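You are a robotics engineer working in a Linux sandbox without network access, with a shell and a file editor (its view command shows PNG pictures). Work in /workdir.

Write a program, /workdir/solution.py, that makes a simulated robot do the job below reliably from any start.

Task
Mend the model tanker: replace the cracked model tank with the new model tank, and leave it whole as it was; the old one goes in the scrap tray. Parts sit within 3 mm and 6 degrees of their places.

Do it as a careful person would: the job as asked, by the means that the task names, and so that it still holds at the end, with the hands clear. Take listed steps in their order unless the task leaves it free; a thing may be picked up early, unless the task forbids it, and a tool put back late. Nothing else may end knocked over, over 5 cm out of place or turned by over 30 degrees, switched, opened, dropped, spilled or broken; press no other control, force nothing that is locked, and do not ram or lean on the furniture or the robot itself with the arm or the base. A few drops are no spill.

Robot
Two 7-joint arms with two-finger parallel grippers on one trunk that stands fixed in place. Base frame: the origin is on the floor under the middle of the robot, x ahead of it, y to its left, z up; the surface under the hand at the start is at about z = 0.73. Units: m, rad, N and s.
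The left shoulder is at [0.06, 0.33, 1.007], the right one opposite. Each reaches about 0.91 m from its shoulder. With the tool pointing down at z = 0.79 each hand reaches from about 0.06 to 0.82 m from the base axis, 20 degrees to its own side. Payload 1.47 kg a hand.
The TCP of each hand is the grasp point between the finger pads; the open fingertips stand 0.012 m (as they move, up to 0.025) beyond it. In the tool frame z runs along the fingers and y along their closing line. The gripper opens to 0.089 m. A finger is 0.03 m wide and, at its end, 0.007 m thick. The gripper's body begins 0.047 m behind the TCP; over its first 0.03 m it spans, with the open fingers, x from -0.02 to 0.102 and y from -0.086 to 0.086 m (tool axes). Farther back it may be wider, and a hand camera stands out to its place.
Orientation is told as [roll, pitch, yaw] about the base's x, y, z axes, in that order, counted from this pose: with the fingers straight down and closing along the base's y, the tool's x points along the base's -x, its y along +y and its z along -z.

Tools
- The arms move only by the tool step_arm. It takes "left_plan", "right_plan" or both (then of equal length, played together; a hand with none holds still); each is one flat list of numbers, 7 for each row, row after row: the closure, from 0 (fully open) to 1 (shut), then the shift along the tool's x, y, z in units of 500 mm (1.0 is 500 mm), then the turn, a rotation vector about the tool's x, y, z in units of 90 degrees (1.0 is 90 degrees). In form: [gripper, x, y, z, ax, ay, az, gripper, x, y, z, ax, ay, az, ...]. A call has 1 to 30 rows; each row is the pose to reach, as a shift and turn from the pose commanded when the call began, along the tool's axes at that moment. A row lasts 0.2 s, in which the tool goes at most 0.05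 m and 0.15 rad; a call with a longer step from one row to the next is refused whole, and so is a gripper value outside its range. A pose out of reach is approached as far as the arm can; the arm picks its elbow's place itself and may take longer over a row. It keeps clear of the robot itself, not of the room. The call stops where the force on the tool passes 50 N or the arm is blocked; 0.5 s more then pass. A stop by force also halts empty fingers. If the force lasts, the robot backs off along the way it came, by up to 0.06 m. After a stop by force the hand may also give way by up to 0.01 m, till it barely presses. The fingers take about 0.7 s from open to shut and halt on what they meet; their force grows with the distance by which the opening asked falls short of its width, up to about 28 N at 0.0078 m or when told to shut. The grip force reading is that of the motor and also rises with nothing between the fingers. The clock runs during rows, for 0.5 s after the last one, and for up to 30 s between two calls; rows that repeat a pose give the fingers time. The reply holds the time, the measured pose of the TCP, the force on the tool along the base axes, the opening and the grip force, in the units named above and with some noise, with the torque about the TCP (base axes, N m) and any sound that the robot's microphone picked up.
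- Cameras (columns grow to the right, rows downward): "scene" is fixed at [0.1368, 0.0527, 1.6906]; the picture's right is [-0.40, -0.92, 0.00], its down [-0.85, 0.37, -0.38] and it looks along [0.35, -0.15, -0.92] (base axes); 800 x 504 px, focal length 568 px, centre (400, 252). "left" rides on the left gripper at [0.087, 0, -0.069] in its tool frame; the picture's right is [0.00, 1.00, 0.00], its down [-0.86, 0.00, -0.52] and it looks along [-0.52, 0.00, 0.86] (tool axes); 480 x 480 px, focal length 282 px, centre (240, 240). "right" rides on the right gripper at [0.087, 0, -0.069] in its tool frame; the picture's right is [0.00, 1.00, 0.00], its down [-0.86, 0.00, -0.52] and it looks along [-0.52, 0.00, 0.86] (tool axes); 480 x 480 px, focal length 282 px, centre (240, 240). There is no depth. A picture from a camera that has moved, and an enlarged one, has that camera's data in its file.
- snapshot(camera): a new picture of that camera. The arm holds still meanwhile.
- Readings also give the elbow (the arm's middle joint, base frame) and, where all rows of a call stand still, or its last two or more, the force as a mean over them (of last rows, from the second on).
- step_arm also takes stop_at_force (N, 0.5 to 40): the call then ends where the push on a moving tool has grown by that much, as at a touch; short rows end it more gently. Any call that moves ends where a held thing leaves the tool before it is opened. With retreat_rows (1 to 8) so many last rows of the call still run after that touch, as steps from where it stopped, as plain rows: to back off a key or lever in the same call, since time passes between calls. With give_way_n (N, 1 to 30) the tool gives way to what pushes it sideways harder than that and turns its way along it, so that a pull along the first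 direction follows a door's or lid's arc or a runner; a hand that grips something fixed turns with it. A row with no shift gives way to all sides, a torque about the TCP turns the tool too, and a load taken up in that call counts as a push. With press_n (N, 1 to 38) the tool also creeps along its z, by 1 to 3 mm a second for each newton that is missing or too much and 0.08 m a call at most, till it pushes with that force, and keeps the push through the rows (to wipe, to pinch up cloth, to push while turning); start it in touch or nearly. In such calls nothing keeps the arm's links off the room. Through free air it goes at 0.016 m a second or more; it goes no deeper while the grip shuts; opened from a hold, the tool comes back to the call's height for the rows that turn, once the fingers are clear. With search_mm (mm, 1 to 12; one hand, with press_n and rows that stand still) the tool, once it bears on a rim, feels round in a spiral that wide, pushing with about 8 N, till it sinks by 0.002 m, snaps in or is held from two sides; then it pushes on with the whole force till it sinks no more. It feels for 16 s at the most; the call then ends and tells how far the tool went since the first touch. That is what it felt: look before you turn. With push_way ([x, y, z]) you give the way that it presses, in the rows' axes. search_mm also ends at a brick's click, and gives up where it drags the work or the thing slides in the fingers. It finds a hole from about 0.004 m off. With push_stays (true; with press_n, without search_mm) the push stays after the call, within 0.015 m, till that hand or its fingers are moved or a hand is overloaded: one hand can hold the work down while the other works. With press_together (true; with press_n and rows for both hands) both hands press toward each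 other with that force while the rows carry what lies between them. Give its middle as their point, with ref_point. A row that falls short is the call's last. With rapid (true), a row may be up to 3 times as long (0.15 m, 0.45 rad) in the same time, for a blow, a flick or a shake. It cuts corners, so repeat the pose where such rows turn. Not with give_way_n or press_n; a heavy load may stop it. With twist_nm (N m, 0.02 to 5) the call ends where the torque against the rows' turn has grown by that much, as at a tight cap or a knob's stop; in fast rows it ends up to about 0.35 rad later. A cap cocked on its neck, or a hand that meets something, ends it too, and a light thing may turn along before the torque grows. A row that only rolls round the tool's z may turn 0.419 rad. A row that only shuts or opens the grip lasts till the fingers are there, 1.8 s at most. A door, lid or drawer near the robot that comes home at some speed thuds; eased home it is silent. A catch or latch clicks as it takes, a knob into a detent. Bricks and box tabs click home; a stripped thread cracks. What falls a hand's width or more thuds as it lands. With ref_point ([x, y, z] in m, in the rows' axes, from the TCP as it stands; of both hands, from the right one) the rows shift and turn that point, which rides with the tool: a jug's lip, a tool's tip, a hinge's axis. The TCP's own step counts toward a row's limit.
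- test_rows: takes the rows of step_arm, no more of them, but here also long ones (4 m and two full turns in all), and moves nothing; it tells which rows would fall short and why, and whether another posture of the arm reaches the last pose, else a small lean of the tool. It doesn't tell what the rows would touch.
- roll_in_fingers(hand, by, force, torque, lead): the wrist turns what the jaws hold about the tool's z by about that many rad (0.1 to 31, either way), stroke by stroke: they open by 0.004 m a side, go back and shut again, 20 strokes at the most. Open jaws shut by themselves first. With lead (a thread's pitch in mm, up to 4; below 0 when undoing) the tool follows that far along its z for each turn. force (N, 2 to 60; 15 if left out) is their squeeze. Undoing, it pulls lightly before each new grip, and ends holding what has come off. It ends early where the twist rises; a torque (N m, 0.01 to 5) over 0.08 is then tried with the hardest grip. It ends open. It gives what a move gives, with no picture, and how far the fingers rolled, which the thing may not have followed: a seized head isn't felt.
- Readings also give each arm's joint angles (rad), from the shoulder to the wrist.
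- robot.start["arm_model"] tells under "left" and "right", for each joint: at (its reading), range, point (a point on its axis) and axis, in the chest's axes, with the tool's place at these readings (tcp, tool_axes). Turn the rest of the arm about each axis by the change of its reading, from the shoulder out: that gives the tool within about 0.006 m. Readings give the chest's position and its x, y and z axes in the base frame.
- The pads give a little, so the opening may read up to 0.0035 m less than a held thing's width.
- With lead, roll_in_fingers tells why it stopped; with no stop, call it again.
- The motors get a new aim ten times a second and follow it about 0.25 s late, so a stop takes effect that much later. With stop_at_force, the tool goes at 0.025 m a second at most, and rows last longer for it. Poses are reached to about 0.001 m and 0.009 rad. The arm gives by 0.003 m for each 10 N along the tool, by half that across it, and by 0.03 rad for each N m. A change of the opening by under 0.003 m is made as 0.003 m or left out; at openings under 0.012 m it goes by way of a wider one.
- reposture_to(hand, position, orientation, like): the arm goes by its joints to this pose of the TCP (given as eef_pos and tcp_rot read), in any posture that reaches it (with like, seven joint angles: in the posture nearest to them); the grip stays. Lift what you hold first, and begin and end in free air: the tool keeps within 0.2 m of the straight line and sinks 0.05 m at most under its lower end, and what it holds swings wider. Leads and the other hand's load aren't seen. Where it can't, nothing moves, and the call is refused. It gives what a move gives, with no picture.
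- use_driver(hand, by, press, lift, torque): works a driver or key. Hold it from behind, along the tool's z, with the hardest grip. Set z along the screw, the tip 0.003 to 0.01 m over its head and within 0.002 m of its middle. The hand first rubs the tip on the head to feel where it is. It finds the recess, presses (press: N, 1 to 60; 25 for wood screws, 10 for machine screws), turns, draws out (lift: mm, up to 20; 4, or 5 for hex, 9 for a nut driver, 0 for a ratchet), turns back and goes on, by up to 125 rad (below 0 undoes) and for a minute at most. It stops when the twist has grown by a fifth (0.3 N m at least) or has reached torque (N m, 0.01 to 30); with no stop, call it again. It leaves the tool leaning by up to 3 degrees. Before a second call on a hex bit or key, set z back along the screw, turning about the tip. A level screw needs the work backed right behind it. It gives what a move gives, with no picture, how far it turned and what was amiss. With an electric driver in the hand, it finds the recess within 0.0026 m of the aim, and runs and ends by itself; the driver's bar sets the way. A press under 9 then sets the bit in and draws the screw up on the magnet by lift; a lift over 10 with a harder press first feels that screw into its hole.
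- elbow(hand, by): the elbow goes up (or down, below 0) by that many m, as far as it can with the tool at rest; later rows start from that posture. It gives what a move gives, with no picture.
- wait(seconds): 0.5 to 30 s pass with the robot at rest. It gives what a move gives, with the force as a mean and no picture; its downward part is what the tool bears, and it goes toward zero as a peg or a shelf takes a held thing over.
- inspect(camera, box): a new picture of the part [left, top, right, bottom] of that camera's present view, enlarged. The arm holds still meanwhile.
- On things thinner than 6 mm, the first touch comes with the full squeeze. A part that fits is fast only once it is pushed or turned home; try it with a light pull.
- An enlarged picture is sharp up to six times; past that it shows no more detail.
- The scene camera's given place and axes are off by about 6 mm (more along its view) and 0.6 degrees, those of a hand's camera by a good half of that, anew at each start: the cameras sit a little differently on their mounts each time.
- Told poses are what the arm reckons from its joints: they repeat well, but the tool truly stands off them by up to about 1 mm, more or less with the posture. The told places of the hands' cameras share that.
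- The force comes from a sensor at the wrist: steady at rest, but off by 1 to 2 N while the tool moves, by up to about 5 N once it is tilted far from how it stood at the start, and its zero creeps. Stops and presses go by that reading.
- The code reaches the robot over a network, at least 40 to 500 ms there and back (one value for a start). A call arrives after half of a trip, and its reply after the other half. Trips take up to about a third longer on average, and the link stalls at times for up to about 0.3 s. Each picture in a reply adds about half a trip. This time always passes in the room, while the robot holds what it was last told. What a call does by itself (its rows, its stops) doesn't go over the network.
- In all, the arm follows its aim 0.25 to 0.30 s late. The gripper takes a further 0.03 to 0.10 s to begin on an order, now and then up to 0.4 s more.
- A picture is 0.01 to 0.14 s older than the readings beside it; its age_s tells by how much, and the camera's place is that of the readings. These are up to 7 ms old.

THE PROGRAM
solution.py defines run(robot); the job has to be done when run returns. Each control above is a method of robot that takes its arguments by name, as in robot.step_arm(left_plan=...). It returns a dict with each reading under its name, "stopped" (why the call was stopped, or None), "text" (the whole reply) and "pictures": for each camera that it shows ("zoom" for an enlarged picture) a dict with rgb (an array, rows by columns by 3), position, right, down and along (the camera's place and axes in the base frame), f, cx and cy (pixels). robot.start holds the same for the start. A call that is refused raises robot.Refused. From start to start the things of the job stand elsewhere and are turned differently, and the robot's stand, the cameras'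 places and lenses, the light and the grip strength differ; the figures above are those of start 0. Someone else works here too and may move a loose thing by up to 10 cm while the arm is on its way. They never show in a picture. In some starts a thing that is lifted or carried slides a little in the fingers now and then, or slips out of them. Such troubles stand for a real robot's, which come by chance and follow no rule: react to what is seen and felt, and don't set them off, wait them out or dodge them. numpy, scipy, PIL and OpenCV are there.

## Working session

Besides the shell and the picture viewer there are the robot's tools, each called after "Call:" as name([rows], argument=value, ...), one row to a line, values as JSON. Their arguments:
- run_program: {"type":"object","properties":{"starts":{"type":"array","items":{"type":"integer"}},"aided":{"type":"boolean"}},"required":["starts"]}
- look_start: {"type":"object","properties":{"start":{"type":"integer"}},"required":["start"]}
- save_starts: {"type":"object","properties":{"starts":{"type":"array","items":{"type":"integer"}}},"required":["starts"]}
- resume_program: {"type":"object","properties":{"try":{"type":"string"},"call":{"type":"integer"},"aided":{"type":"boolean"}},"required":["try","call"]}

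Start 0 reads:
clock: 0.0
left_eef_pos: [0.4394, 0.1454, 1.024]
left_tcp_rot: [0.002, 0.0, -0.002]
left_wrist_force: [0.0, 0.0, 0.0]
left_ft_torque: [0.0, 0.0, 0.0]
left_opening: 0.0888
left_grip_force: 0.1
left_joint angles: [1.22, -0.251, -0.691, 2.075, -0.169, 1.265, -2.546]
left_elbow: [0.0801, 0.373, 1.3011]
right_eef_pos: [0.4376, -0.1512, 1.0452]
right_tcp_rot: [0.0, 0.0, 0.0]
right_wrist_force: [0.0, 0.0, 0.0]
right_ft_torque: [0.0, 0.0, 0.0]
right_opening: 0.0888
right_grip_force: 0.2
right_joint angles: [1.47, -0.354, -0.88, 2.028, -0.278, 1.353, -2.459]
right_elbow: [0.0929, -0.404, 1.2931]
chest position: [0.0001, 0.0, 1.007]
chest axes: [[1.0, 0.0004, 0.0], [-0.0004, 1.0, 0.0], [0.0, 0.0, 1.0]]
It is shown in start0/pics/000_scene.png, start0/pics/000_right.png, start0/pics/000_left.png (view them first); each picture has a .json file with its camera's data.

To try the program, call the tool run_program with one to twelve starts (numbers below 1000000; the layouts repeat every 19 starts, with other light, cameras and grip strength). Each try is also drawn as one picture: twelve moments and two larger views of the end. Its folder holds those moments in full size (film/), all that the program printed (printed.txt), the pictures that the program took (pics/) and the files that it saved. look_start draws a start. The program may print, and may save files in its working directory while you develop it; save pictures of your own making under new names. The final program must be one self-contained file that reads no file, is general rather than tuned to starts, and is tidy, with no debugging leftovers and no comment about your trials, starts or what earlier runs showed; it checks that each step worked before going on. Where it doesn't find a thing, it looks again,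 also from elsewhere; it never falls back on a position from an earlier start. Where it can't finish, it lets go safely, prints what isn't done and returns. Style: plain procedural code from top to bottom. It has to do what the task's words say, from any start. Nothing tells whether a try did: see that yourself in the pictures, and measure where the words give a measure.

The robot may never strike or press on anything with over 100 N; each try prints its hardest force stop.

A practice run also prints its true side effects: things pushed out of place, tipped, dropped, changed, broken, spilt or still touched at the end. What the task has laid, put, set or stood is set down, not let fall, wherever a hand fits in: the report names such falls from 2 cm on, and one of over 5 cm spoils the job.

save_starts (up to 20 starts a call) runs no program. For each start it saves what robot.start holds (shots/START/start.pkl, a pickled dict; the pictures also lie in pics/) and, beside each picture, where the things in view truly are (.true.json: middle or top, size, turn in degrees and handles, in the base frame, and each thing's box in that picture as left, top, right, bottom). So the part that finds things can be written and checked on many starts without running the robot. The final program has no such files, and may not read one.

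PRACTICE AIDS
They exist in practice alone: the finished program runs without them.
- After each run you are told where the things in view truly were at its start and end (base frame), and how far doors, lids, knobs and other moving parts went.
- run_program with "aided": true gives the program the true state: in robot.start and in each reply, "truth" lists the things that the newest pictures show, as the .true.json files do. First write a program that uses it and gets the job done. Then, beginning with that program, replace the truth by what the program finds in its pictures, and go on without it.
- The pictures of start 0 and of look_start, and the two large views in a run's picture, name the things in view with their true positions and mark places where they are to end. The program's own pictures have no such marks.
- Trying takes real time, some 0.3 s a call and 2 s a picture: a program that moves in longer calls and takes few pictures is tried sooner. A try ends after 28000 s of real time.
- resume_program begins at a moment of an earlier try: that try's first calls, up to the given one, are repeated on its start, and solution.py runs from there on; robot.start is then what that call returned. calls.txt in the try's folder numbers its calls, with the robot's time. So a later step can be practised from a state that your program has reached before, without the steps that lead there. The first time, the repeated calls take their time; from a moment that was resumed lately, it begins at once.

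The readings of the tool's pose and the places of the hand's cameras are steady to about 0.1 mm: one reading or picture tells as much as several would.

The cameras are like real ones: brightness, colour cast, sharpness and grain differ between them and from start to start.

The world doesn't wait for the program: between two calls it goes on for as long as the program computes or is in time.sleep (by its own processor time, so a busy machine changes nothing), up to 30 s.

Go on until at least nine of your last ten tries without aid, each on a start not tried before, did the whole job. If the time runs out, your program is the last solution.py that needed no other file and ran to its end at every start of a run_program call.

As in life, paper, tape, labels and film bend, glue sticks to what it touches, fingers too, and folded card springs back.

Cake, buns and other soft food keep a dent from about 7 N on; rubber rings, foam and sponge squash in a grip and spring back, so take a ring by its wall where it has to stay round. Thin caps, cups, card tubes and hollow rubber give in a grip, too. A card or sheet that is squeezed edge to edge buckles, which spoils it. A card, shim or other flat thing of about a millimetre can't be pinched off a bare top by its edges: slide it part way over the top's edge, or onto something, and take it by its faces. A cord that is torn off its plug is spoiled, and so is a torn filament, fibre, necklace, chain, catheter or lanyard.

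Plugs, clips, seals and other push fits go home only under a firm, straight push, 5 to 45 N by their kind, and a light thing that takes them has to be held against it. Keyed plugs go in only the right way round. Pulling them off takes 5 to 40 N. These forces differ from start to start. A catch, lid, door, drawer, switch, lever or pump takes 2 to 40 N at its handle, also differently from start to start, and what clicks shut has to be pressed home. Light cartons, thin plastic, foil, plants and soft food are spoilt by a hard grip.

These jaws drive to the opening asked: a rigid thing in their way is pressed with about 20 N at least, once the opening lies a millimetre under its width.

```bash
cd /workdir; ls -laR . | head -50; cat start0/pics/*.json; nproc; free -g; python3 -V
```

```text
.:
total 16
drwxr-xr-x  4 agent agent 4096 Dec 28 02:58 .
drwxr-xr-x 22 root  root  4096 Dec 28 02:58 ..
drwxr-xr-x  2 agent agent 4096 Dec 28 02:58 pics
drwxr-xr-x  3 agent agent 4096 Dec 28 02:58 start0

./pics:
total 8
drwxr-xr-x 2 agent agent 4096 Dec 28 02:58 .
drwxr-xr-x 4 agent agent 4096 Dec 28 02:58 ..

./start0:
total 12
drwxr-xr-x 3 agent agent 4096 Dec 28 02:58 .
drwxr-xr-x 4 agent agent 4096 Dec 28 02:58 ..
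drwxr-xr-x 2 agent agent 4096 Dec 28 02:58 pics

./start0/pics:
total 1196
drwxr-xr-x 2 agent agent   4096 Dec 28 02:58 .
drwxr-xr-x 3 agent agent   4096 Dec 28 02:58 ..
-rw-r--r-- 1 agent agent    192 Jan  1  1970 000_left.json
-rw-r--r-- 1 agent agent 320571 Jan  1  1970 000_left.png
-rw-r--r-- 1 agent agent    193 Jan  1  1970 000_right.json
-rw-r--r-- 1 agent agent 337362 Jan  1  1970 000_right.png
-rw-r--r-- 1 agent agent    197 Jan  1  1970 000_scene.json
-rw-r--r-- 1 agent agent 539571 Jan  1  1970 000_scene.png
{"position": [0.3529, 0.146, 1.0937], "right": [0.0013, 1.0, 0.0026], "down": [0.8566, -0.0025, 0.516], "along": [0.516, 0.0015, -0.8566], "f": 282.1, "cx": 240.0, "cy": 240.0, "age_s": 0.049}{"position": [0.3513, -0.1511, 1.1144], "right": [-0.0003, 1.0, 0.001], "down": [0.857, -0.0003, 0.5154], "along": [0.5154, 0.0011, -0.857], "f": 282.1, "cx": 240.0, "cy": 240.0, "age_s": 0.03}{"position": [0.1368, 0.0527, 1.6906], "right": [-0.396, -0.9183, 0.0], "down": [-0.849, 0.3662, -0.3809], "along": [0.3497, -0.1508, -0.9246], "f": 568.1, "cx": 400.0, "cy": 252.0, "age_s": 0.039}2
               total        used        free      shared  buff/cache   available
Mem:               3           0           3           0           0           3
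Swap:              0           0           0
Python 3.13.15
```

View /workdir/start0/pics/000_scene.png

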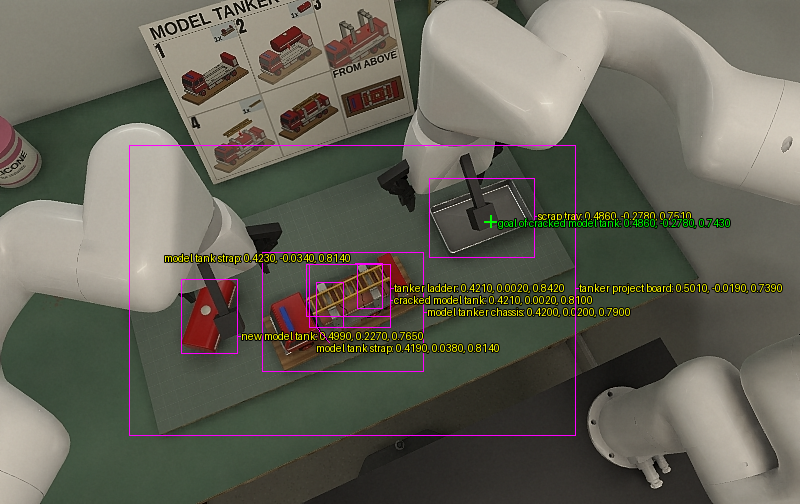

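View /workdir/start0/pics/000_left.png

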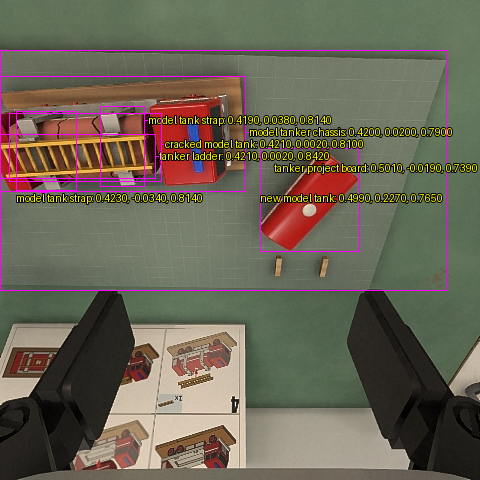

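View /workdir/start0/pics/000_right.png

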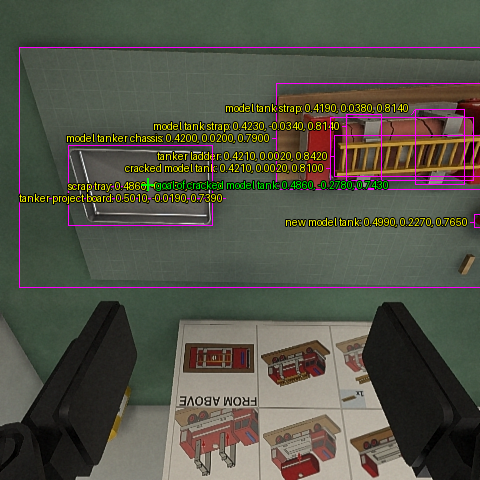

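Call:
save_starts(starts=[0,1,2,3,4,5,6,7,8,9,10,11,12,13,14,15,16,17,18])

```text
shots/0: start.pkl, pics/000_scene.true.json, pics/000_right.true.json, pics/000_left.true.json
shots/1: start.pkl, pics/000_scene.true.json, pics/000_right.true.json, pics/000_left.true.json
shots/2: start.pkl, pics/000_scene.true.json, pics/000_right.true.json, pics/000_left.true.json
shots/3: start.pkl, pics/000_scene.true.json, pics/000_right.true.json, pics/000_left.true.json
shots/4: start.pkl, pics/000_scene.true.json, pics/000_right.true.json, pics/000_left.true.json
shots/5: start.pkl, pics/000_scene.true.json, pics/000_right.true.json, pics/000_left.true.json
shots/6: start.pkl, pics/000_scene.true.json, pics/000_right.true.json, pics/000_left.true.json
shots/7: start.pkl, pics/000_scene.true.json, pics/000_right.true.json, pics/000_left.true.json
shots/8: start.pkl, pics/000_scene.true.json, pics/000_right.true.json, pics/000_left.true.json
shots/9: start.pkl, pics/000_scene.true.json, pics/000_right.true.json, pics/000_left.true.json
shots/10: start.pkl, pics/000_scene.true.json, pics/000_right.true.json, pics/000_left.true.json
shots/11: start.pkl, pics/000_scene.true.json, pics/000_right.true.json, pics/000_left.true.json
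shots/12: start.pkl, pics/000_scene.true.json, pics/000_right.true.json, pics/000_left.true.json
shots/13: start.pkl, pics/000_scene.true.json, pics/000_right.true.json, pics/000_left.true.json
shots/14: start.pkl, pics/000_scene.true.json, pics/000_right.true.json, pics/000_left.true.json
shots/15: start.pkl, pics/000_scene.true.json, pics/000_right.true.json, pics/000_left.true.json
shots/16: start.pkl, pics/000_scene.true.json, pics/000_right.true.json, pics/000_left.true.json
shots/17: start.pkl, pics/000_scene.true.json, pics/000_right.true.json, pics/000_left.true.json
shots/18: start.pkl, pics/000_scene.true.json, pics/000_right.true.json, pics/000_left.true.json
```

```bash
cd /workdir; ls shots/0 shots/0/pics; cat shots/0/pics/000_scene.true.json; python3 -c "
import pickle
s=pickle.load(open('shots/0/start.pkl','rb'))
for k,v in s.items():
    if k=='pictures':
        for c,p in v.items(): print(c,{a:(b if a!='rgb' else b.shape) for a,b in p.items()})
    else: print(k,':',v)
"; pip list 2>/dev/null
```

```text
shots/0:
pics
start.pkl

shots/0/pics:
000_left.json
000_left.png
000_left.true.json
000_right.json
000_right.png
000_right.true.json
000_scene.json
000_scene.png
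000_scene.true.json
{"time_s": 0.0, "things": [{"name": "model tanker chassis", "centre": [0.42, 0.02, 0.79], "size": [0.26, 0.1, 0.103], "yaw": -87.0, "tilt": 0, "foot_top_z": [0.739, 0.842], "box": [262, 252, 423, 371]}, {"name": "new model tank", "centre": [0.499, 0.227, 0.765], "size": [0.12, 0.054, 0.053], "yaw": -35.0, "tilt": 0, "foot_top_z": [0.739, 0.792], "box": [181, 279, 237, 353]}, {"name": "tanker ladder", "centre": [0.421, 0.002, 0.842], "size": [0.132, 0.028, 0.01], "yaw": -87.0, "tilt": 0, "foot_top_z": [0.837, 0.847], "box": [306, 264, 390, 316]}, {"name": "model tank strap", "centre": [0.419, 0.038, 0.814], "size": [0.014, 0.062, 0.06], "yaw": -87.0, "tilt": 0, "foot_top_z": [0.784, 0.844], "box": [316, 282, 343, 327]}, {"name": "model tank strap", "centre": [0.423, -0.034, 0.814], "size": [0.014, 0.062, 0.06], "yaw": -87.0, "tilt": 0, "foot_top_z": [0.784, 0.844], "box": [357, 263, 382, 308]}, {"name": "cracked model tank", "centre": [0.421, 0.002, 0.81], "size": [0.12, 0.054, 0.053], "yaw": -87.0, "tilt": 0, "foot_top_z": [0.784, 0.837], "box": [309, 264, 390, 327]}, {"name": "scrap tin", "top": [0.486, -0.278, 0.743], "size": [0.164, 0.094], "yaw": -91.0}, {"name": "scrap tray", "centre": [0.486, -0.278, 0.751], "size": [0.17, 0.1, 0.024], "yaw": -91.0, "tilt": 0, "foot_top_z": [0.739, 0.763], "box": [429, 178, 534, 257]}, {"name": "tanker project board", "centre": [0.501, -0.019, 0.739], "size": [0.76, 0.32, 0.018], "yaw": -91.0, "tilt": 0, "foot_top_z": [0.73, 0.748], "box": [129, 145, 575, 435]}]}stopped : None
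text : clock: 0.0
left_eef_pos: [0.4394, 0.1454, 1.024]
left_tcp_rot: [0.002, 0.0, -0.002]
left_wrist_force: [0.0, 0.0, 0.0]
left_ft_torque: [0.0, 0.0, 0.0]
left_opening: 0.0888
left_grip_force: 0.1
left_joint angles: [1.22, -0.251, -0.691, 2.075, -0.169, 1.265, -2.546]
left_elbow: [0.0801, 0.373, 1.3011]
right_eef_pos: [0.4376, -0.1512, 1.0452]
right_tcp_rot: [0.0, 0.0, 0.0]
right_wrist_force: [0.0, 0.0, 0.0]
right_ft_torque: [0.0, 0.0, 0.0]
right_opening: 0.0888
right_grip_force: 0.2
right_joint angles: [1.47, -0.354, -0.88, 2.028, -0.278, 1.353, -2.459]
right_elbow: [0.0929, -0.404, 1.2931]
chest position: [0.0001, 0.0, 1.007]
chest axes: [[1.0, 0.0004, 0.0], [-0.0004, 1.0, 0.0], [0.0, 0.0, 1.0]]
clock : 0.0
left_eef_pos : [0.4394, 0.1454, 1.024]
left_tcp_rot : [0.002, 0.0, -0.002]
left_wrist_force : [0.0, 0.0, 0.0]
left_ft_torque : [0.0, 0.0, 0.0]
left_opening : 0.0888
left_grip_force : 0.1
left_joint angles : [1.22, -0.251, -0.691, 2.075, -0.169, 1.265, -2.546]
left_elbow : [0.0801, 0.373, 1.3011]
right_eef_pos : [0.4376, -0.1512, 1.0452]
right_tcp_rot : [0.0, 0.0, 0.0]
right_wrist_force : [0.0, 0.0, 0.0]
right_ft_torque : [0.0, 0.0, 0.0]
right_opening : 0.0888
right_grip_force : 0.2
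right_joint angles : [1.47, -0.354, -0.88, 2.028, -0.278, 1.353, -2.459]
right_elbow : [0.0929, -0.404, 1.2931]
chest position : [0.0001, 0.0, 1.007]
chest axes : [[1.0, 0.0004, 0.0], [-0.0004, 1.0, 0.0], [0.0, 0.0, 1.0]]
scene {'position': array([0.1368, 0.0527, 1.6906]), 'right': array([-0.396 , -0.9183,  0.    ]), 'down': array([-0.849 ,  0.3662, -0.3809]), 'along': array([ 0.3497, -0.1508, -0.9246]), 'f': 568.1, 'cx': 400.0, 'cy': 252.0, 'age_s': 0.039, 'rgb': (504, 800, 3)}
right {'position': array([ 0.3513, -0.1511,  1.1144]), 'right': array([-3.e-04,  1.e+00,  1.e-03]), 'down': array([ 8.570e-01, -3.000e-04,  5.154e-01]), 'along': array([ 0.5154,  0.0011, -0.857 ]), 'f': 282.1, 'cx': 240.0, 'cy': 240.0, 'age_s': 0.03, 'rgb': (480, 480, 3)}
left {'position': array([0.3529, 0.146 , 1.0937]), 'right': array([0.0013, 1.    , 0.0026]), 'down': array([ 0.8566, -0.0025,  0.516 ]), 'along': array([ 0.516 ,  0.0015, -0.8566]), 'f': 282.1, 'cx': 240.0, 'cy': 240.0, 'age_s': 0.049, 'rgb': (480, 480, 3)}
arm_model : {'left': {'at': [1.21981, -0.25168, -0.69063, 2.07589, -0.16877, 1.26554, -2.54678], 'range': [[-3.05433, 3.05433], [-2.02458, 2.05949], [-3.05433, 3.05433], [-0.05236, 3.15905], [-3.05433, 3.05433], [-1.65806, 3.10669], [-3.05433, 3.05433]], 'point': [[0.06, 0.33, 0.0], [0.06, 0.33, 0.0], [0.0349, 0.3985, 0.2838], [0.0798, 0.3732, 0.2938], [0.3765, 0.1877, 0.2637], [0.3765, 0.1877, 0.2637], [0.4394, 0.1452, 0.1667]], 'axis': [[0.0, 0.0, -1.0], [0.9391, 0.3438, 0.0], [0.0856, -0.2338, -0.9685], [0.5118, 0.8443, -0.1586], [-0.7895, 0.5351, 0.3007], [0.5614, 0.8275, 0.0016], [-0.0007, -0.0015, 1.0]], 'slides': [False, False, False, False, False, False, False], 'tcp': [0.4395, 0.1454, 0.0169], 'tool_axes': [[-1.0, 0.0013, -0.0007], [0.0013, 1.0, 0.0015], [0.0007, 0.0015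, -1.0]]}, 'right': {'at': [1.46922, -0.3536, -0.87965, 2.0286, -0.27716, 1.35263, -2.45882], 'range': [[-3.05433, 3.05433], [-2.02458, 2.05949], [-3.05433, 3.05433], [-0.05236, 3.15905], [-3.05433, 3.05433], [-1.65806, 3.10669], [-3.05433, 3.05433]], 'point': [[0.06, -0.33, 0.0], [0.06, -0.33, 0.0], [0.0497, -0.4309, 0.2749], [0.0931, -0.4038, 0.2865], [0.3785, -0.1991, 0.285], [0.3785, -0.1991, 0.285], [0.4374, -0.1512, 0.188]], 'axis': [[0.0, 0.0, 1.0], [-0.9949, 0.1013, 0.0], [-0.0351, -0.3445, 0.9381], [-0.5609, 0.7837, 0.2668], [0.7574, 0.6159, -0.2167], [-0.631, 0.7758, -0.0004], [0.0001, -0.0004, -1.0]], 'slides': [False, False, False, False, False, False, False], 'tcp': [0.4374, -0.1512, 0.0382], 'tool_axes': [[-1.0, 0.0, -0.0001], [0.0, 1.0, -0.0004], [0.0001, -0.0004, -1.0]]}}
```

```bash
cd /workdir; python3 -c "
import json,pickle
for i in range(19):
    t=json.load(open(f'shots/{i}/pics/000_scene.true.json'))
    s=pickle.load(open(f'shots/{i}/start.pkl','rb'))
    print('---',i,s['left_eef_pos'],s['right_eef_pos'],s['chest position'], s['pictures']['scene']['position'], s['pictures']['scene']['f'],s['pictures']['left']['f'],s['pictures']['right']['f'])
    for x in t['things']:
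        print('   ',x['name'],x.get('centre',x.get('top')),x['size'],x['yaw'],x.get('foot_top_z'))
"; python3 -c "import cv2,scipy,numpy;print(cv2.__version__,scipy.__version__,numpy.__version__)"; python3 -c "import mujoco"; python3 -c "import torch"; python3 -c "import sklearn"; which gcc
```

```text
--- 0 [0.4394, 0.1454, 1.024] [0.4376, -0.1512, 1.0452] [0.0001, 0.0, 1.007] [0.1368 0.0527 1.6906] 568.1 282.1 282.1
    model tanker chassis [0.42, 0.02, 0.79] [0.26, 0.1, 0.103] -87.0 [0.739, 0.842]
    new model tank [0.499, 0.227, 0.765] [0.12, 0.054, 0.053] -35.0 [0.739, 0.792]
    tanker ladder [0.421, 0.002, 0.842] [0.132, 0.028, 0.01] -87.0 [0.837, 0.847]
    model tank strap [0.419, 0.038, 0.814] [0.014, 0.062, 0.06] -87.0 [0.784, 0.844]
    model tank strap [0.423, -0.034, 0.814] [0.014, 0.062, 0.06] -87.0 [0.784, 0.844]
    cracked model tank [0.421, 0.002, 0.81] [0.12, 0.054, 0.053] -87.0 [0.784, 0.837]
    scrap tin [0.486, -0.278, 0.743] [0.164, 0.094] -91.0 None
    scrap tray [0.486, -0.278, 0.751] [0.17, 0.1, 0.024] -91.0 [0.739, 0.763]
    tanker project board [0.501, -0.019, 0.739] [0.76, 0.32, 0.018] -91.0 [0.73, 0.748]
--- 1 [0.444, 0.1297, 1.0101] [0.4238, -0.2644, 1.0721] [0.0, -0.0001, 1.007] [ 0.3839 -0.0328  1.7635] 692.4 282.1 282.1
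    model tanker chassis [0.66, -0.056, 0.79] [0.26, 0.1, 0.103] -91.0 [0.739, 0.842]
    new model tank [0.652, 0.235, 0.765] [0.12, 0.054, 0.053] -124.0 [0.739, 0.792]
    tanker ladder [0.66, -0.074, 0.842] [0.132, 0.028, 0.01] -91.0 [0.837, 0.847]
    model tank strap [0.66, -0.038, 0.814] [0.014, 0.062, 0.06] -91.0 [0.784, 0.844]
    model tank strap [0.659, -0.11, 0.814] [0.014, 0.062, 0.06] -91.0 [0.784, 0.844]
    cracked model tank [0.66, -0.074, 0.81] [0.12, 0.054, 0.053] -91.0 [0.784, 0.837]
    scrap tin [0.562, -0.328, 0.743] [0.164, 0.094] -91.0 None
    scrap tray [0.562, -0.328, 0.751] [0.17, 0.1, 0.024] -91.0 [0.739, 0.763]
    tanker project board [0.575, -0.068, 0.739] [0.76, 0.32, 0.018] -91.0 [0.73, 0.748]
--- 2 [0.4697, 0.2539, 1.0248] [0.4204, -0.1927, 1.0572] [0.0, -0.0, 1.0069] [ 0.2693 -0.1979  1.7158] 484.4 282.1 282.1
    model tanker chassis [0.593, 0.032, 0.79] [0.26, 0.1, 0.103] -91.0 [0.739, 0.842]
    new model tank [0.586, 0.315, 0.765] [0.12, 0.054, 0.053] 75.0 [0.739, 0.792]
    tanker ladder [0.593, 0.014, 0.842] [0.132, 0.028, 0.01] -91.0 [0.837, 0.847]
    model tank strap [0.594, 0.05, 0.814] [0.014, 0.062, 0.06] -91.0 [0.784, 0.844]
    model tank strap [0.592, -0.022, 0.814] [0.014, 0.062, 0.06] -91.0 [0.784, 0.844]
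    cracked model tank [0.593, 0.014, 0.81] [0.12, 0.054, 0.053] -91.0 [0.784, 0.837]
    scrap tin [0.505, -0.23, 0.743] [0.164, 0.094] -91.0 None
    scrap tray [0.505, -0.23, 0.751] [0.17, 0.1, 0.024] -91.0 [0.739, 0.763]
    tanker project board [0.519, 0.03, 0.739] [0.76, 0.32, 0.018] -91.0 [0.73, 0.748]
--- 3 [0.418, 0.1987, 1.0619] [0.3658, -0.1397, 1.1064] [0.0, -0.0001, 1.0069] [ 0.2554 -0.0247  1.713 ] 589.6 282.1 282.1
    model tanker chassis [0.458, 0.048, 0.79] [0.26, 0.1, 0.103] -100.0 [0.739, 0.842]
    new model tank [0.6, 0.156, 0.765] [0.12, 0.054, 0.053] 47.0 [0.739, 0.792]
    tanker ladder [0.455, 0.031, 0.842] [0.132, 0.028, 0.01] -100.0 [0.837, 0.847]
    model tank strap [0.461, 0.066, 0.814] [0.014, 0.062, 0.06] -100.0 [0.784, 0.844]
    model tank strap [0.449, -0.005, 0.814] [0.014, 0.062, 0.06] -100.0 [0.784, 0.844]
    cracked model tank [0.455, 0.031, 0.81] [0.12, 0.054, 0.053] -100.0 [0.784, 0.837]
    scrap tin [0.588, -0.032, 0.743] [0.164, 0.094] 97.0 None
    tanker project board [0.51, 0.068, 0.739] [0.76, 0.32, 0.018] -97.0 [0.73, 0.748]
    scrap tray [0.588, -0.032, 0.751] [0.17, 0.1, 0.024] 97.0 [0.739, 0.763]
--- 4 [0.3796, 0.0957, 1.0802] [0.3893, -0.2504, 1.0555] [-0.0001, -0.0001, 1.0068] [ 0.2328 -0.2215  1.719 ] 515.2 282.1 282.1
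    model tanker chassis [0.463, -0.028, 0.79] [0.26, 0.1, 0.103] -96.0 [0.739, 0.842]
    new model tank [0.489, 0.172, 0.765] [0.12, 0.054, 0.053] -20.0 [0.739, 0.792]
    tanker ladder [0.461, -0.046, 0.842] [0.132, 0.028, 0.01] -96.0 [0.837, 0.847]
    model tank strap [0.465, -0.011, 0.814] [0.014, 0.062, 0.06] -96.0 [0.784, 0.844]
    model tank strap [0.457, -0.082, 0.814] [0.014, 0.062, 0.06] -96.0 [0.784, 0.844]
    cracked model tank [0.461, -0.046, 0.81] [0.12, 0.054, 0.053] -96.0 [0.784, 0.837]
    scrap tin [0.485, -0.316, 0.743] [0.164, 0.094] -93.0 None
    scrap tray [0.485, -0.316, 0.751] [0.17, 0.1, 0.024] -93.0 [0.739, 0.763]
    tanker project board [0.508, -0.057, 0.739] [0.76, 0.32, 0.018] -93.0 [0.73, 0.748]
--- 5 [0.3847, 0.2567, 1.0983] [0.5278, -0.0928, 1.0112] [0.0, 0.0001, 1.007] [ 0.2066 -0.0353  1.6953] 611.3 282.1 282.1
    model tanker chassis [0.477, 0.152, 0.79] [0.26, 0.1, 0.103] -92.0 [0.739, 0.842]
    new model tank [0.58, -0.039, 0.765] [0.12, 0.054, 0.053] 164.0 [0.739, 0.792]
    tanker ladder [0.476, 0.134, 0.842] [0.132, 0.028, 0.01] -92.0 [0.837, 0.847]
    model tank strap [0.477, 0.17, 0.814] [0.014, 0.062, 0.06] -92.0 [0.784, 0.844]
    model tank strap [0.475, 0.098, 0.814] [0.014, 0.062, 0.06] -92.0 [0.784, 0.844]
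    cracked model tank [0.476, 0.134, 0.81] [0.12, 0.054, 0.053] -92.0 [0.784, 0.837]
    scrap tin [0.535, -0.249, 0.743] [0.164, 0.094] -92.0 None
    tanker project board [0.555, 0.011, 0.739] [0.76, 0.32, 0.018] -92.0 [0.73, 0.748]
    scrap tray [0.535, -0.249, 0.751] [0.17, 0.1, 0.024] -92.0 [0.739, 0.763]
--- 6 [0.4294, 0.1726, 1.0764] [0.4639, -0.162, 1.0181] [0.0, 0.0001, 1.0068] [0.4253 0.1347 1.692 ] 692.4 282.1 282.1
    model tanker chassis [0.694, 0.0, 0.79] [0.26, 0.1, 0.103] -108.0 [0.739, 0.842]
    new model tank [0.722, 0.216, 0.766] [0.12, 0.054, 0.053] -19.0 [0.739, 0.793]
    tanker ladder [0.688, -0.017, 0.842] [0.132, 0.028, 0.01] -108.0 [0.837, 0.847]
    model tank strap [0.7, 0.017, 0.814] [0.014, 0.062, 0.06] -108.0 [0.784, 0.844]
    model tank strap [0.677, -0.052, 0.814] [0.014, 0.062, 0.06] -108.0 [0.784, 0.844]
    cracked model tank [0.688, -0.017, 0.81] [0.12, 0.054, 0.053] -108.0 [0.784, 0.837]
    scrap tin [0.638, -0.253, 0.743] [0.164, 0.094] -89.0 None
    scrap tray [0.638, -0.253, 0.751] [0.17, 0.1, 0.024] -89.0 [0.739, 0.763]
    tanker project board [0.644, 0.007, 0.739] [0.76, 0.32, 0.018] -89.0 [0.73, 0.748]
--- 7 [0.37, 0.1277, 1.1166] [0.3894, -0.2495, 1.0885] [0.0, 0.0001, 1.007] [0.3442 0.3574 1.5741] 638.6 282.1 282.1
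    model tanker chassis [0.671, -0.053, 0.79] [0.26, 0.1, 0.103] -91.0 [0.739, 0.842]
    new model tank [0.698, 0.194, 0.765] [0.12, 0.054, 0.053] -16.0 [0.739, 0.792]
    tanker ladder [0.67, -0.071, 0.842] [0.132, 0.028, 0.01] -91.0 [0.837, 0.847]
    model tank strap [0.671, -0.035, 0.814] [0.014, 0.062, 0.06] -91.0 [0.784, 0.844]
    model tank strap [0.669, -0.107, 0.814] [0.014, 0.062, 0.06] -91.0 [0.784, 0.844]
    cracked model tank [0.67, -0.071, 0.81] [0.12, 0.054, 0.053] -91.0 [0.784, 0.837]
    scrap tin [0.641, -0.348, 0.743] [0.164, 0.094] -88.0 None
    scrap tray [0.641, -0.348, 0.751] [0.17, 0.1, 0.024] -88.0 [0.739, 0.763]
--- 8 [0.4528, 0.094, 1.0075] [0.4324, -0.3854, 1.0267] [0.0001, 0.0, 1.0069] [ 0.3408 -0.1992  1.7457] 660.1 282.1 282.1
    model tanker chassis [0.526, -0.15, 0.79] [0.26, 0.1, 0.103] -102.0 [0.739, 0.842]
    new model tank [0.578, 0.125, 0.765] [0.12, 0.054, 0.053] -148.0 [0.739, 0.792]
    tanker ladder [0.522, -0.168, 0.842] [0.132, 0.028, 0.01] -102.0 [0.837, 0.847]
    model tank strap [0.53, -0.133, 0.814] [0.014, 0.062, 0.06] -102.0 [0.784, 0.844]
    model tank strap [0.514, -0.203, 0.814] [0.014, 0.062, 0.06] -102.0 [0.784, 0.844]
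    cracked model tank [0.522, -0.168, 0.81] [0.12, 0.054, 0.053] -102.0 [0.784, 0.837]
    scrap tin [0.563, -0.403, 0.743] [0.164, 0.094] -87.0 None
    scrap tray [0.563, -0.403, 0.751] [0.17, 0.1, 0.024] -87.0 [0.739, 0.763]
    tanker project board [0.559, -0.142, 0.739] [0.76, 0.32, 0.018] -87.0 [0.73, 0.748]
--- 9 [0.4306, 0.1707, 1.0449] [0.4076, -0.2202, 1.0864] [-0.0001, -0.0, 1.007] [ 0.0748 -0.2043  2.0345] 692.4 282.1 282.1
    model tanker chassis [0.506, -0.042, 0.79] [0.26, 0.1, 0.103] -99.0 [0.739, 0.842]
    new model tank [0.498, 0.213, 0.765] [0.12, 0.054, 0.053] -118.0 [0.739, 0.792]
    tanker ladder [0.503, -0.06, 0.842] [0.132, 0.028, 0.01] -99.0 [0.837, 0.847]
    model tank strap [0.509, -0.024, 0.814] [0.014, 0.062, 0.06] -99.0 [0.784, 0.844]
    model tank strap [0.497, -0.095, 0.814] [0.014, 0.062, 0.06] -99.0 [0.784, 0.844]
    cracked model tank [0.503, -0.06, 0.81] [0.12, 0.054, 0.053] -99.0 [0.784, 0.837]
    scrap tin [0.534, -0.292, 0.743] [0.164, 0.094] -86.0 None
    scrap tray [0.534, -0.292, 0.751] [0.17, 0.1, 0.024] -86.0 [0.739, 0.763]
    tanker project board [0.524, -0.032, 0.739] [0.76, 0.32, 0.018] -86.0 [0.73, 0.748]
--- 10 [0.4282, 0.1752, 1.031] [0.3604, -0.1531, 1.098] [0.0001, -0.0001, 1.0069] [0.243  0.0464 1.7449] 612.8 282.1 282.1
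    model tanker chassis [0.527, 0.009, 0.79] [0.26, 0.1, 0.103] -89.0 [0.739, 0.842]
    new model tank [0.458, 0.228, 0.765] [0.12, 0.054, 0.053] -53.0 [0.739, 0.792]
    tanker ladder [0.527, -0.009, 0.842] [0.132, 0.028, 0.01] -89.0 [0.837, 0.847]
    model tank strap [0.527, 0.027, 0.814] [0.014, 0.062, 0.06] -89.0 [0.784, 0.844]
    model tank strap [0.528, -0.045, 0.814] [0.014, 0.062, 0.06] -89.0 [0.784, 0.844]
    cracked model tank [0.527, -0.009, 0.81] [0.12, 0.054, 0.053] -89.0 [0.784, 0.837]
    scrap tin [0.452, -0.233, 0.743] [0.164, 0.094] -91.0 None
    tanker project board [0.467, 0.027, 0.739] [0.76, 0.32, 0.018] -91.0 [0.73, 0.748]
    scrap tray [0.452, -0.233, 0.751] [0.17, 0.1, 0.024] -91.0 [0.739, 0.763]
    tanker leaflet [0.787, 0.117, 0.863] [0.42, 0.193, 0.265] -87.0 [0.73, 0.995]
--- 11 [0.43, 0.1709, 1.0129] [0.4371, -0.1519, 1.0536] [0.0002, 0.0001, 1.007] [ 0.3924 -0.2658  1.7266] 517.1 282.1 282.1
    model tanker chassis [0.61, 0.026, 0.79] [0.26, 0.1, 0.103] -100.0 [0.739, 0.842]
    new model tank [0.534, 0.32, 0.765] [0.12, 0.054, 0.053] -115.0 [0.739, 0.792]
    tanker ladder [0.607, 0.008, 0.842] [0.132, 0.028, 0.01] -100.0 [0.837, 0.847]
    model tank strap [0.613, 0.043, 0.814] [0.014, 0.062, 0.06] -100.0 [0.784, 0.844]
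    model tank strap [0.6, -0.028, 0.814] [0.014, 0.062, 0.06] -100.0 [0.784, 0.844]
    cracked model tank [0.607, 0.008, 0.81] [0.12, 0.054, 0.053] -100.0 [0.784, 0.837]
    scrap tin [0.563, -0.246, 0.743] [0.164, 0.094] -88.0 None
    tanker project board [0.563, 0.014, 0.739] [0.76, 0.32, 0.018] -88.0 [0.73, 0.748]
    scrap tray [0.563, -0.246, 0.751] [0.17, 0.1, 0.024] -88.0 [0.739, 0.763]
--- 12 [0.4437, 0.1324, 1.0339] [0.5272, -0.3099, 1.0128] [0.0, -0.0001, 1.007] [ 0.4531 -0.101   1.7409] 692.4 282.1 282.1
    model tanker chassis [0.715, -0.144, 0.79] [0.26, 0.1, 0.103] -86.0 [0.739, 0.842]
    new model tank [0.741, 0.169, 0.766] [0.12, 0.054, 0.053] -15.0 [0.739, 0.793]
    tanker ladder [0.716, -0.161, 0.842] [0.132, 0.028, 0.01] -86.0 [0.837, 0.847]
    model tank strap [0.713, -0.126, 0.814] [0.014, 0.062, 0.06] -86.0 [0.784, 0.844]
    model tank strap [0.719, -0.197, 0.814] [0.014, 0.062, 0.06] -86.0 [0.784, 0.844]
    cracked model tank [0.716, -0.161, 0.81] [0.12, 0.054, 0.053] -86.0 [0.784, 0.837]
    scrap tin [0.692, -0.384, 0.743] [0.164, 0.094] -90.0 None
    scrap tray [0.692, -0.384, 0.751] [0.17, 0.1, 0.024] -90.0 [0.739, 0.763]
    tanker project board [0.703, -0.124, 0.739] [0.76, 0.32, 0.018] -90.0 [0.73, 0.748]
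--- 13 [0.3742, 0.1153, 1.0813] [0.4101, -0.2146, 1.0558] [0.0001, -0.0001, 1.0072] [ 0.2426 -0.2719  1.7587] 509.3 282.1 282.1
    model tanker chassis [0.542, -0.014, 0.79] [0.26, 0.1, 0.103] -91.0 [0.739, 0.842]
    new model tank [0.52, 0.2, 0.765] [0.12, 0.054, 0.053] 61.0 [0.739, 0.792]
    tanker ladder [0.542, -0.032, 0.842] [0.132, 0.028, 0.01] -91.0 [0.837, 0.847]
    model tank strap [0.542, 0.004, 0.814] [0.014, 0.062, 0.06] -91.0 [0.784, 0.844]
    model tank strap [0.542, -0.068, 0.814] [0.014, 0.062, 0.06] -91.0 [0.784, 0.844]
    cracked model tank [0.542, -0.032, 0.81] [0.12, 0.054, 0.053] -91.0 [0.784, 0.837]
    scrap tin [0.51, -0.303, 0.743] [0.164, 0.094] -92.0 None
    scrap tray [0.51, -0.303, 0.751] [0.17, 0.1, 0.024] -92.0 [0.739, 0.763]
    tanker project board [0.53, -0.044, 0.739] [0.76, 0.32, 0.018] -92.0 [0.73, 0.748]
--- 14 [0.4419, 0.1372, 1.0345] [0.4054, -0.2238, 1.06] [-0.0, 0.0002, 1.0072] [3.8650e-01 1.0000e-03 1.7412e+00] 692.4 282.1 282.1
    model tanker chassis [0.621, -0.015, 0.79] [0.26, 0.1, 0.103] -70.0 [0.739, 0.842]
    new model tank [0.623, 0.244, 0.765] [0.12, 0.054, 0.053] -147.0 [0.739, 0.792]
    tanker ladder [0.627, -0.032, 0.842] [0.132, 0.028, 0.01] -70.0 [0.837, 0.847]
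    model tank strap [0.615, 0.001, 0.814] [0.014, 0.062, 0.06] -70.0 [0.784, 0.844]
    model tank strap [0.64, -0.066, 0.814] [0.014, 0.062, 0.06] -70.0 [0.784, 0.844]
    cracked model tank [0.627, -0.032, 0.81] [0.12, 0.054, 0.053] -70.0 [0.784, 0.837]
    scrap tin [0.551, -0.262, 0.743] [0.164, 0.094] -94.0 None
    scrap tray [0.551, -0.262, 0.751] [0.17, 0.1, 0.024] -94.0 [0.739, 0.763]
    tanker project board [0.577, -0.003, 0.739] [0.76, 0.32, 0.018] -94.0 [0.73, 0.748]
--- 15 [0.433, 0.1633, 1.0273] [0.3409, -0.1928, 1.1143] [-0.0001, 0.0002, 1.0069] [0.489  0.5813 1.5609] 552.0 282.1 282.1
    model tanker chassis [0.594, 0.002, 0.79] [0.26, 0.1, 0.103] -103.0 [0.739, 0.842]
    new model tank [0.546, 0.243, 0.765] [0.12, 0.054, 0.053] -108.0 [0.739, 0.792]
    tanker ladder [0.589, -0.016, 0.842] [0.132, 0.028, 0.01] -103.0 [0.837, 0.847]
    model tank strap [0.598, 0.019, 0.814] [0.014, 0.062, 0.06] -103.0 [0.784, 0.844]
    model tank strap [0.581, -0.051, 0.814] [0.014, 0.062, 0.06] -103.0 [0.784, 0.844]
    cracked model tank [0.589, -0.016, 0.81] [0.12, 0.054, 0.053] -103.0 [0.784, 0.837]
    scrap tin [0.558, -0.281, 0.743] [0.164, 0.094] -89.0 None
    tanker project board [0.565, -0.021, 0.739] [0.76, 0.32, 0.018] -89.0 [0.73, 0.748]
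    scrap tray [0.558, -0.281, 0.751] [0.17, 0.1, 0.024] -89.0 [0.739, 0.763]
--- 16 [0.3666, 0.1372, 1.0998] [0.4226, -0.1873, 1.0072] [0.0, 0.0001, 1.0072] [ 0.3482 -0.0174  1.7775] 635.8 282.1 282.1
    model tanker chassis [0.491, -0.029, 0.79] [0.26, 0.1, 0.103] -72.0 [0.739, 0.842]
    new model tank [0.513, 0.266, 0.765] [0.12, 0.054, 0.053] 133.0 [0.739, 0.792]
    tanker ladder [0.497, -0.046, 0.842] [0.132, 0.028, 0.01] -72.0 [0.837, 0.847]
    model tank strap [0.486, -0.011, 0.814] [0.014, 0.062, 0.06] -72.0 [0.784, 0.844]
    model tank strap [0.508, -0.08, 0.814] [0.014, 0.062, 0.06] -72.0 [0.784, 0.844]
    cracked model tank [0.497, -0.046, 0.81] [0.12, 0.054, 0.053] -72.0 [0.784, 0.837]
    scrap tin [0.507, -0.307, 0.743] [0.164, 0.094] -89.0 None
    scrap tray [0.507, -0.307, 0.751] [0.17, 0.1, 0.024] -89.0 [0.739, 0.763]
    tanker project board [0.511, -0.047, 0.739] [0.76, 0.32, 0.018] -89.0 [0.73, 0.748]
--- 17 [0.4238, 0.1859, 1.0692] [0.4257, -0.1825, 1.0606] [-0.0001, 0.0001, 1.0068] [ 0.4556 -0.0277  1.7286] 657.6 282.1 282.1
    model tanker chassis [0.661, -0.024, 0.79] [0.26, 0.1, 0.103] -74.0 [0.739, 0.842]
    new model tank [0.693, 0.217, 0.765] [0.12, 0.054, 0.053] 155.0 [0.739, 0.792]
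    tanker ladder [0.666, -0.041, 0.842] [0.132, 0.028, 0.01] -74.0 [0.837, 0.847]
    model tank strap [0.656, -0.007, 0.814] [0.014, 0.062, 0.06] -74.0 [0.784, 0.844]
    model tank strap [0.676, -0.076, 0.814] [0.014, 0.062, 0.06] -74.0 [0.784, 0.844]
    cracked model tank [0.666, -0.041, 0.81] [0.12, 0.054, 0.053] -74.0 [0.784, 0.837]
    scrap tin [0.682, -0.262, 0.743] [0.164, 0.094] -84.0 None
    scrap tray [0.682, -0.262, 0.751] [0.17, 0.1, 0.024] -84.0 [0.739, 0.763]
    tanker project board [0.664, -0.002, 0.739] [0.76, 0.32, 0.018] -84.0 [0.73, 0.748]
--- 18 [0.3803, 0.0933, 1.062] [0.4243, -0.1854, 1.0556] [-0.0001, 0.0, 1.0072] [0.261  0.0711 1.7534] 515.0 282.1 282.1
    model tanker chassis [0.59, -0.048, 0.79] [0.26, 0.1, 0.103] -85.0 [0.739, 0.842]
    new model tank [0.491, 0.242, 0.765] [0.12, 0.054, 0.053] 22.0 [0.739, 0.792]
    tanker ladder [0.591, -0.066, 0.842] [0.132, 0.028, 0.01] -85.0 [0.837, 0.847]
    model tank strap [0.588, -0.03, 0.814] [0.014, 0.062, 0.06] -85.0 [0.784, 0.844]
    model tank strap [0.594, -0.102, 0.814] [0.014, 0.062, 0.06] -85.0 [0.784, 0.844]
    cracked model tank [0.591, -0.066, 0.81] [0.12, 0.054, 0.053] -85.0 [0.784, 0.837]
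    scrap tin [0.512, -0.349, 0.743] [0.164, 0.094] -87.0 None
    tanker project board [0.508, -0.089, 0.739] [0.76, 0.32, 0.018] -87.0 [0.73, 0.748]
    scrap tray [0.512, -0.349, 0.751] [0.17, 0.1, 0.024] -87.0 [0.739, 0.763]
4.12.0 1.16.1 2.3.5Traceback (most recent call last):
  File "<string>", line 1, in <module>
    import torch
ModuleNotFoundError: No module named 'torch'
Traceback (most recent call last):
  File "<string>", line 1, in <module>
    import sklearn
ModuleNotFoundError: No module named 'sklearn'
which: no gcc in (/usr/local/sbin:/usr/local/bin:/usr/sbin:/usr/bin:/sbin:/bin)
```

```bash
cd /workdir; mkdir -p v; python3 -c "
import pickle,numpy as np
from PIL import Image
ims=[pickle.load(open(f'shots/{i}/start.pkl','rb'))['pictures']['scene']['rgb'] for i in range(19)]
for k in range(0,19,6):
    g=ims[k:k+6]
    while len(g)<6: g.append(np.zeros_like(ims[0]))
    Image.fromarray(np.vstack([np.hstack(g[j:j+2]) for j in (0,2,4)])).save(f'v/sc{k}.png')
"
```

```text
(no output)
```

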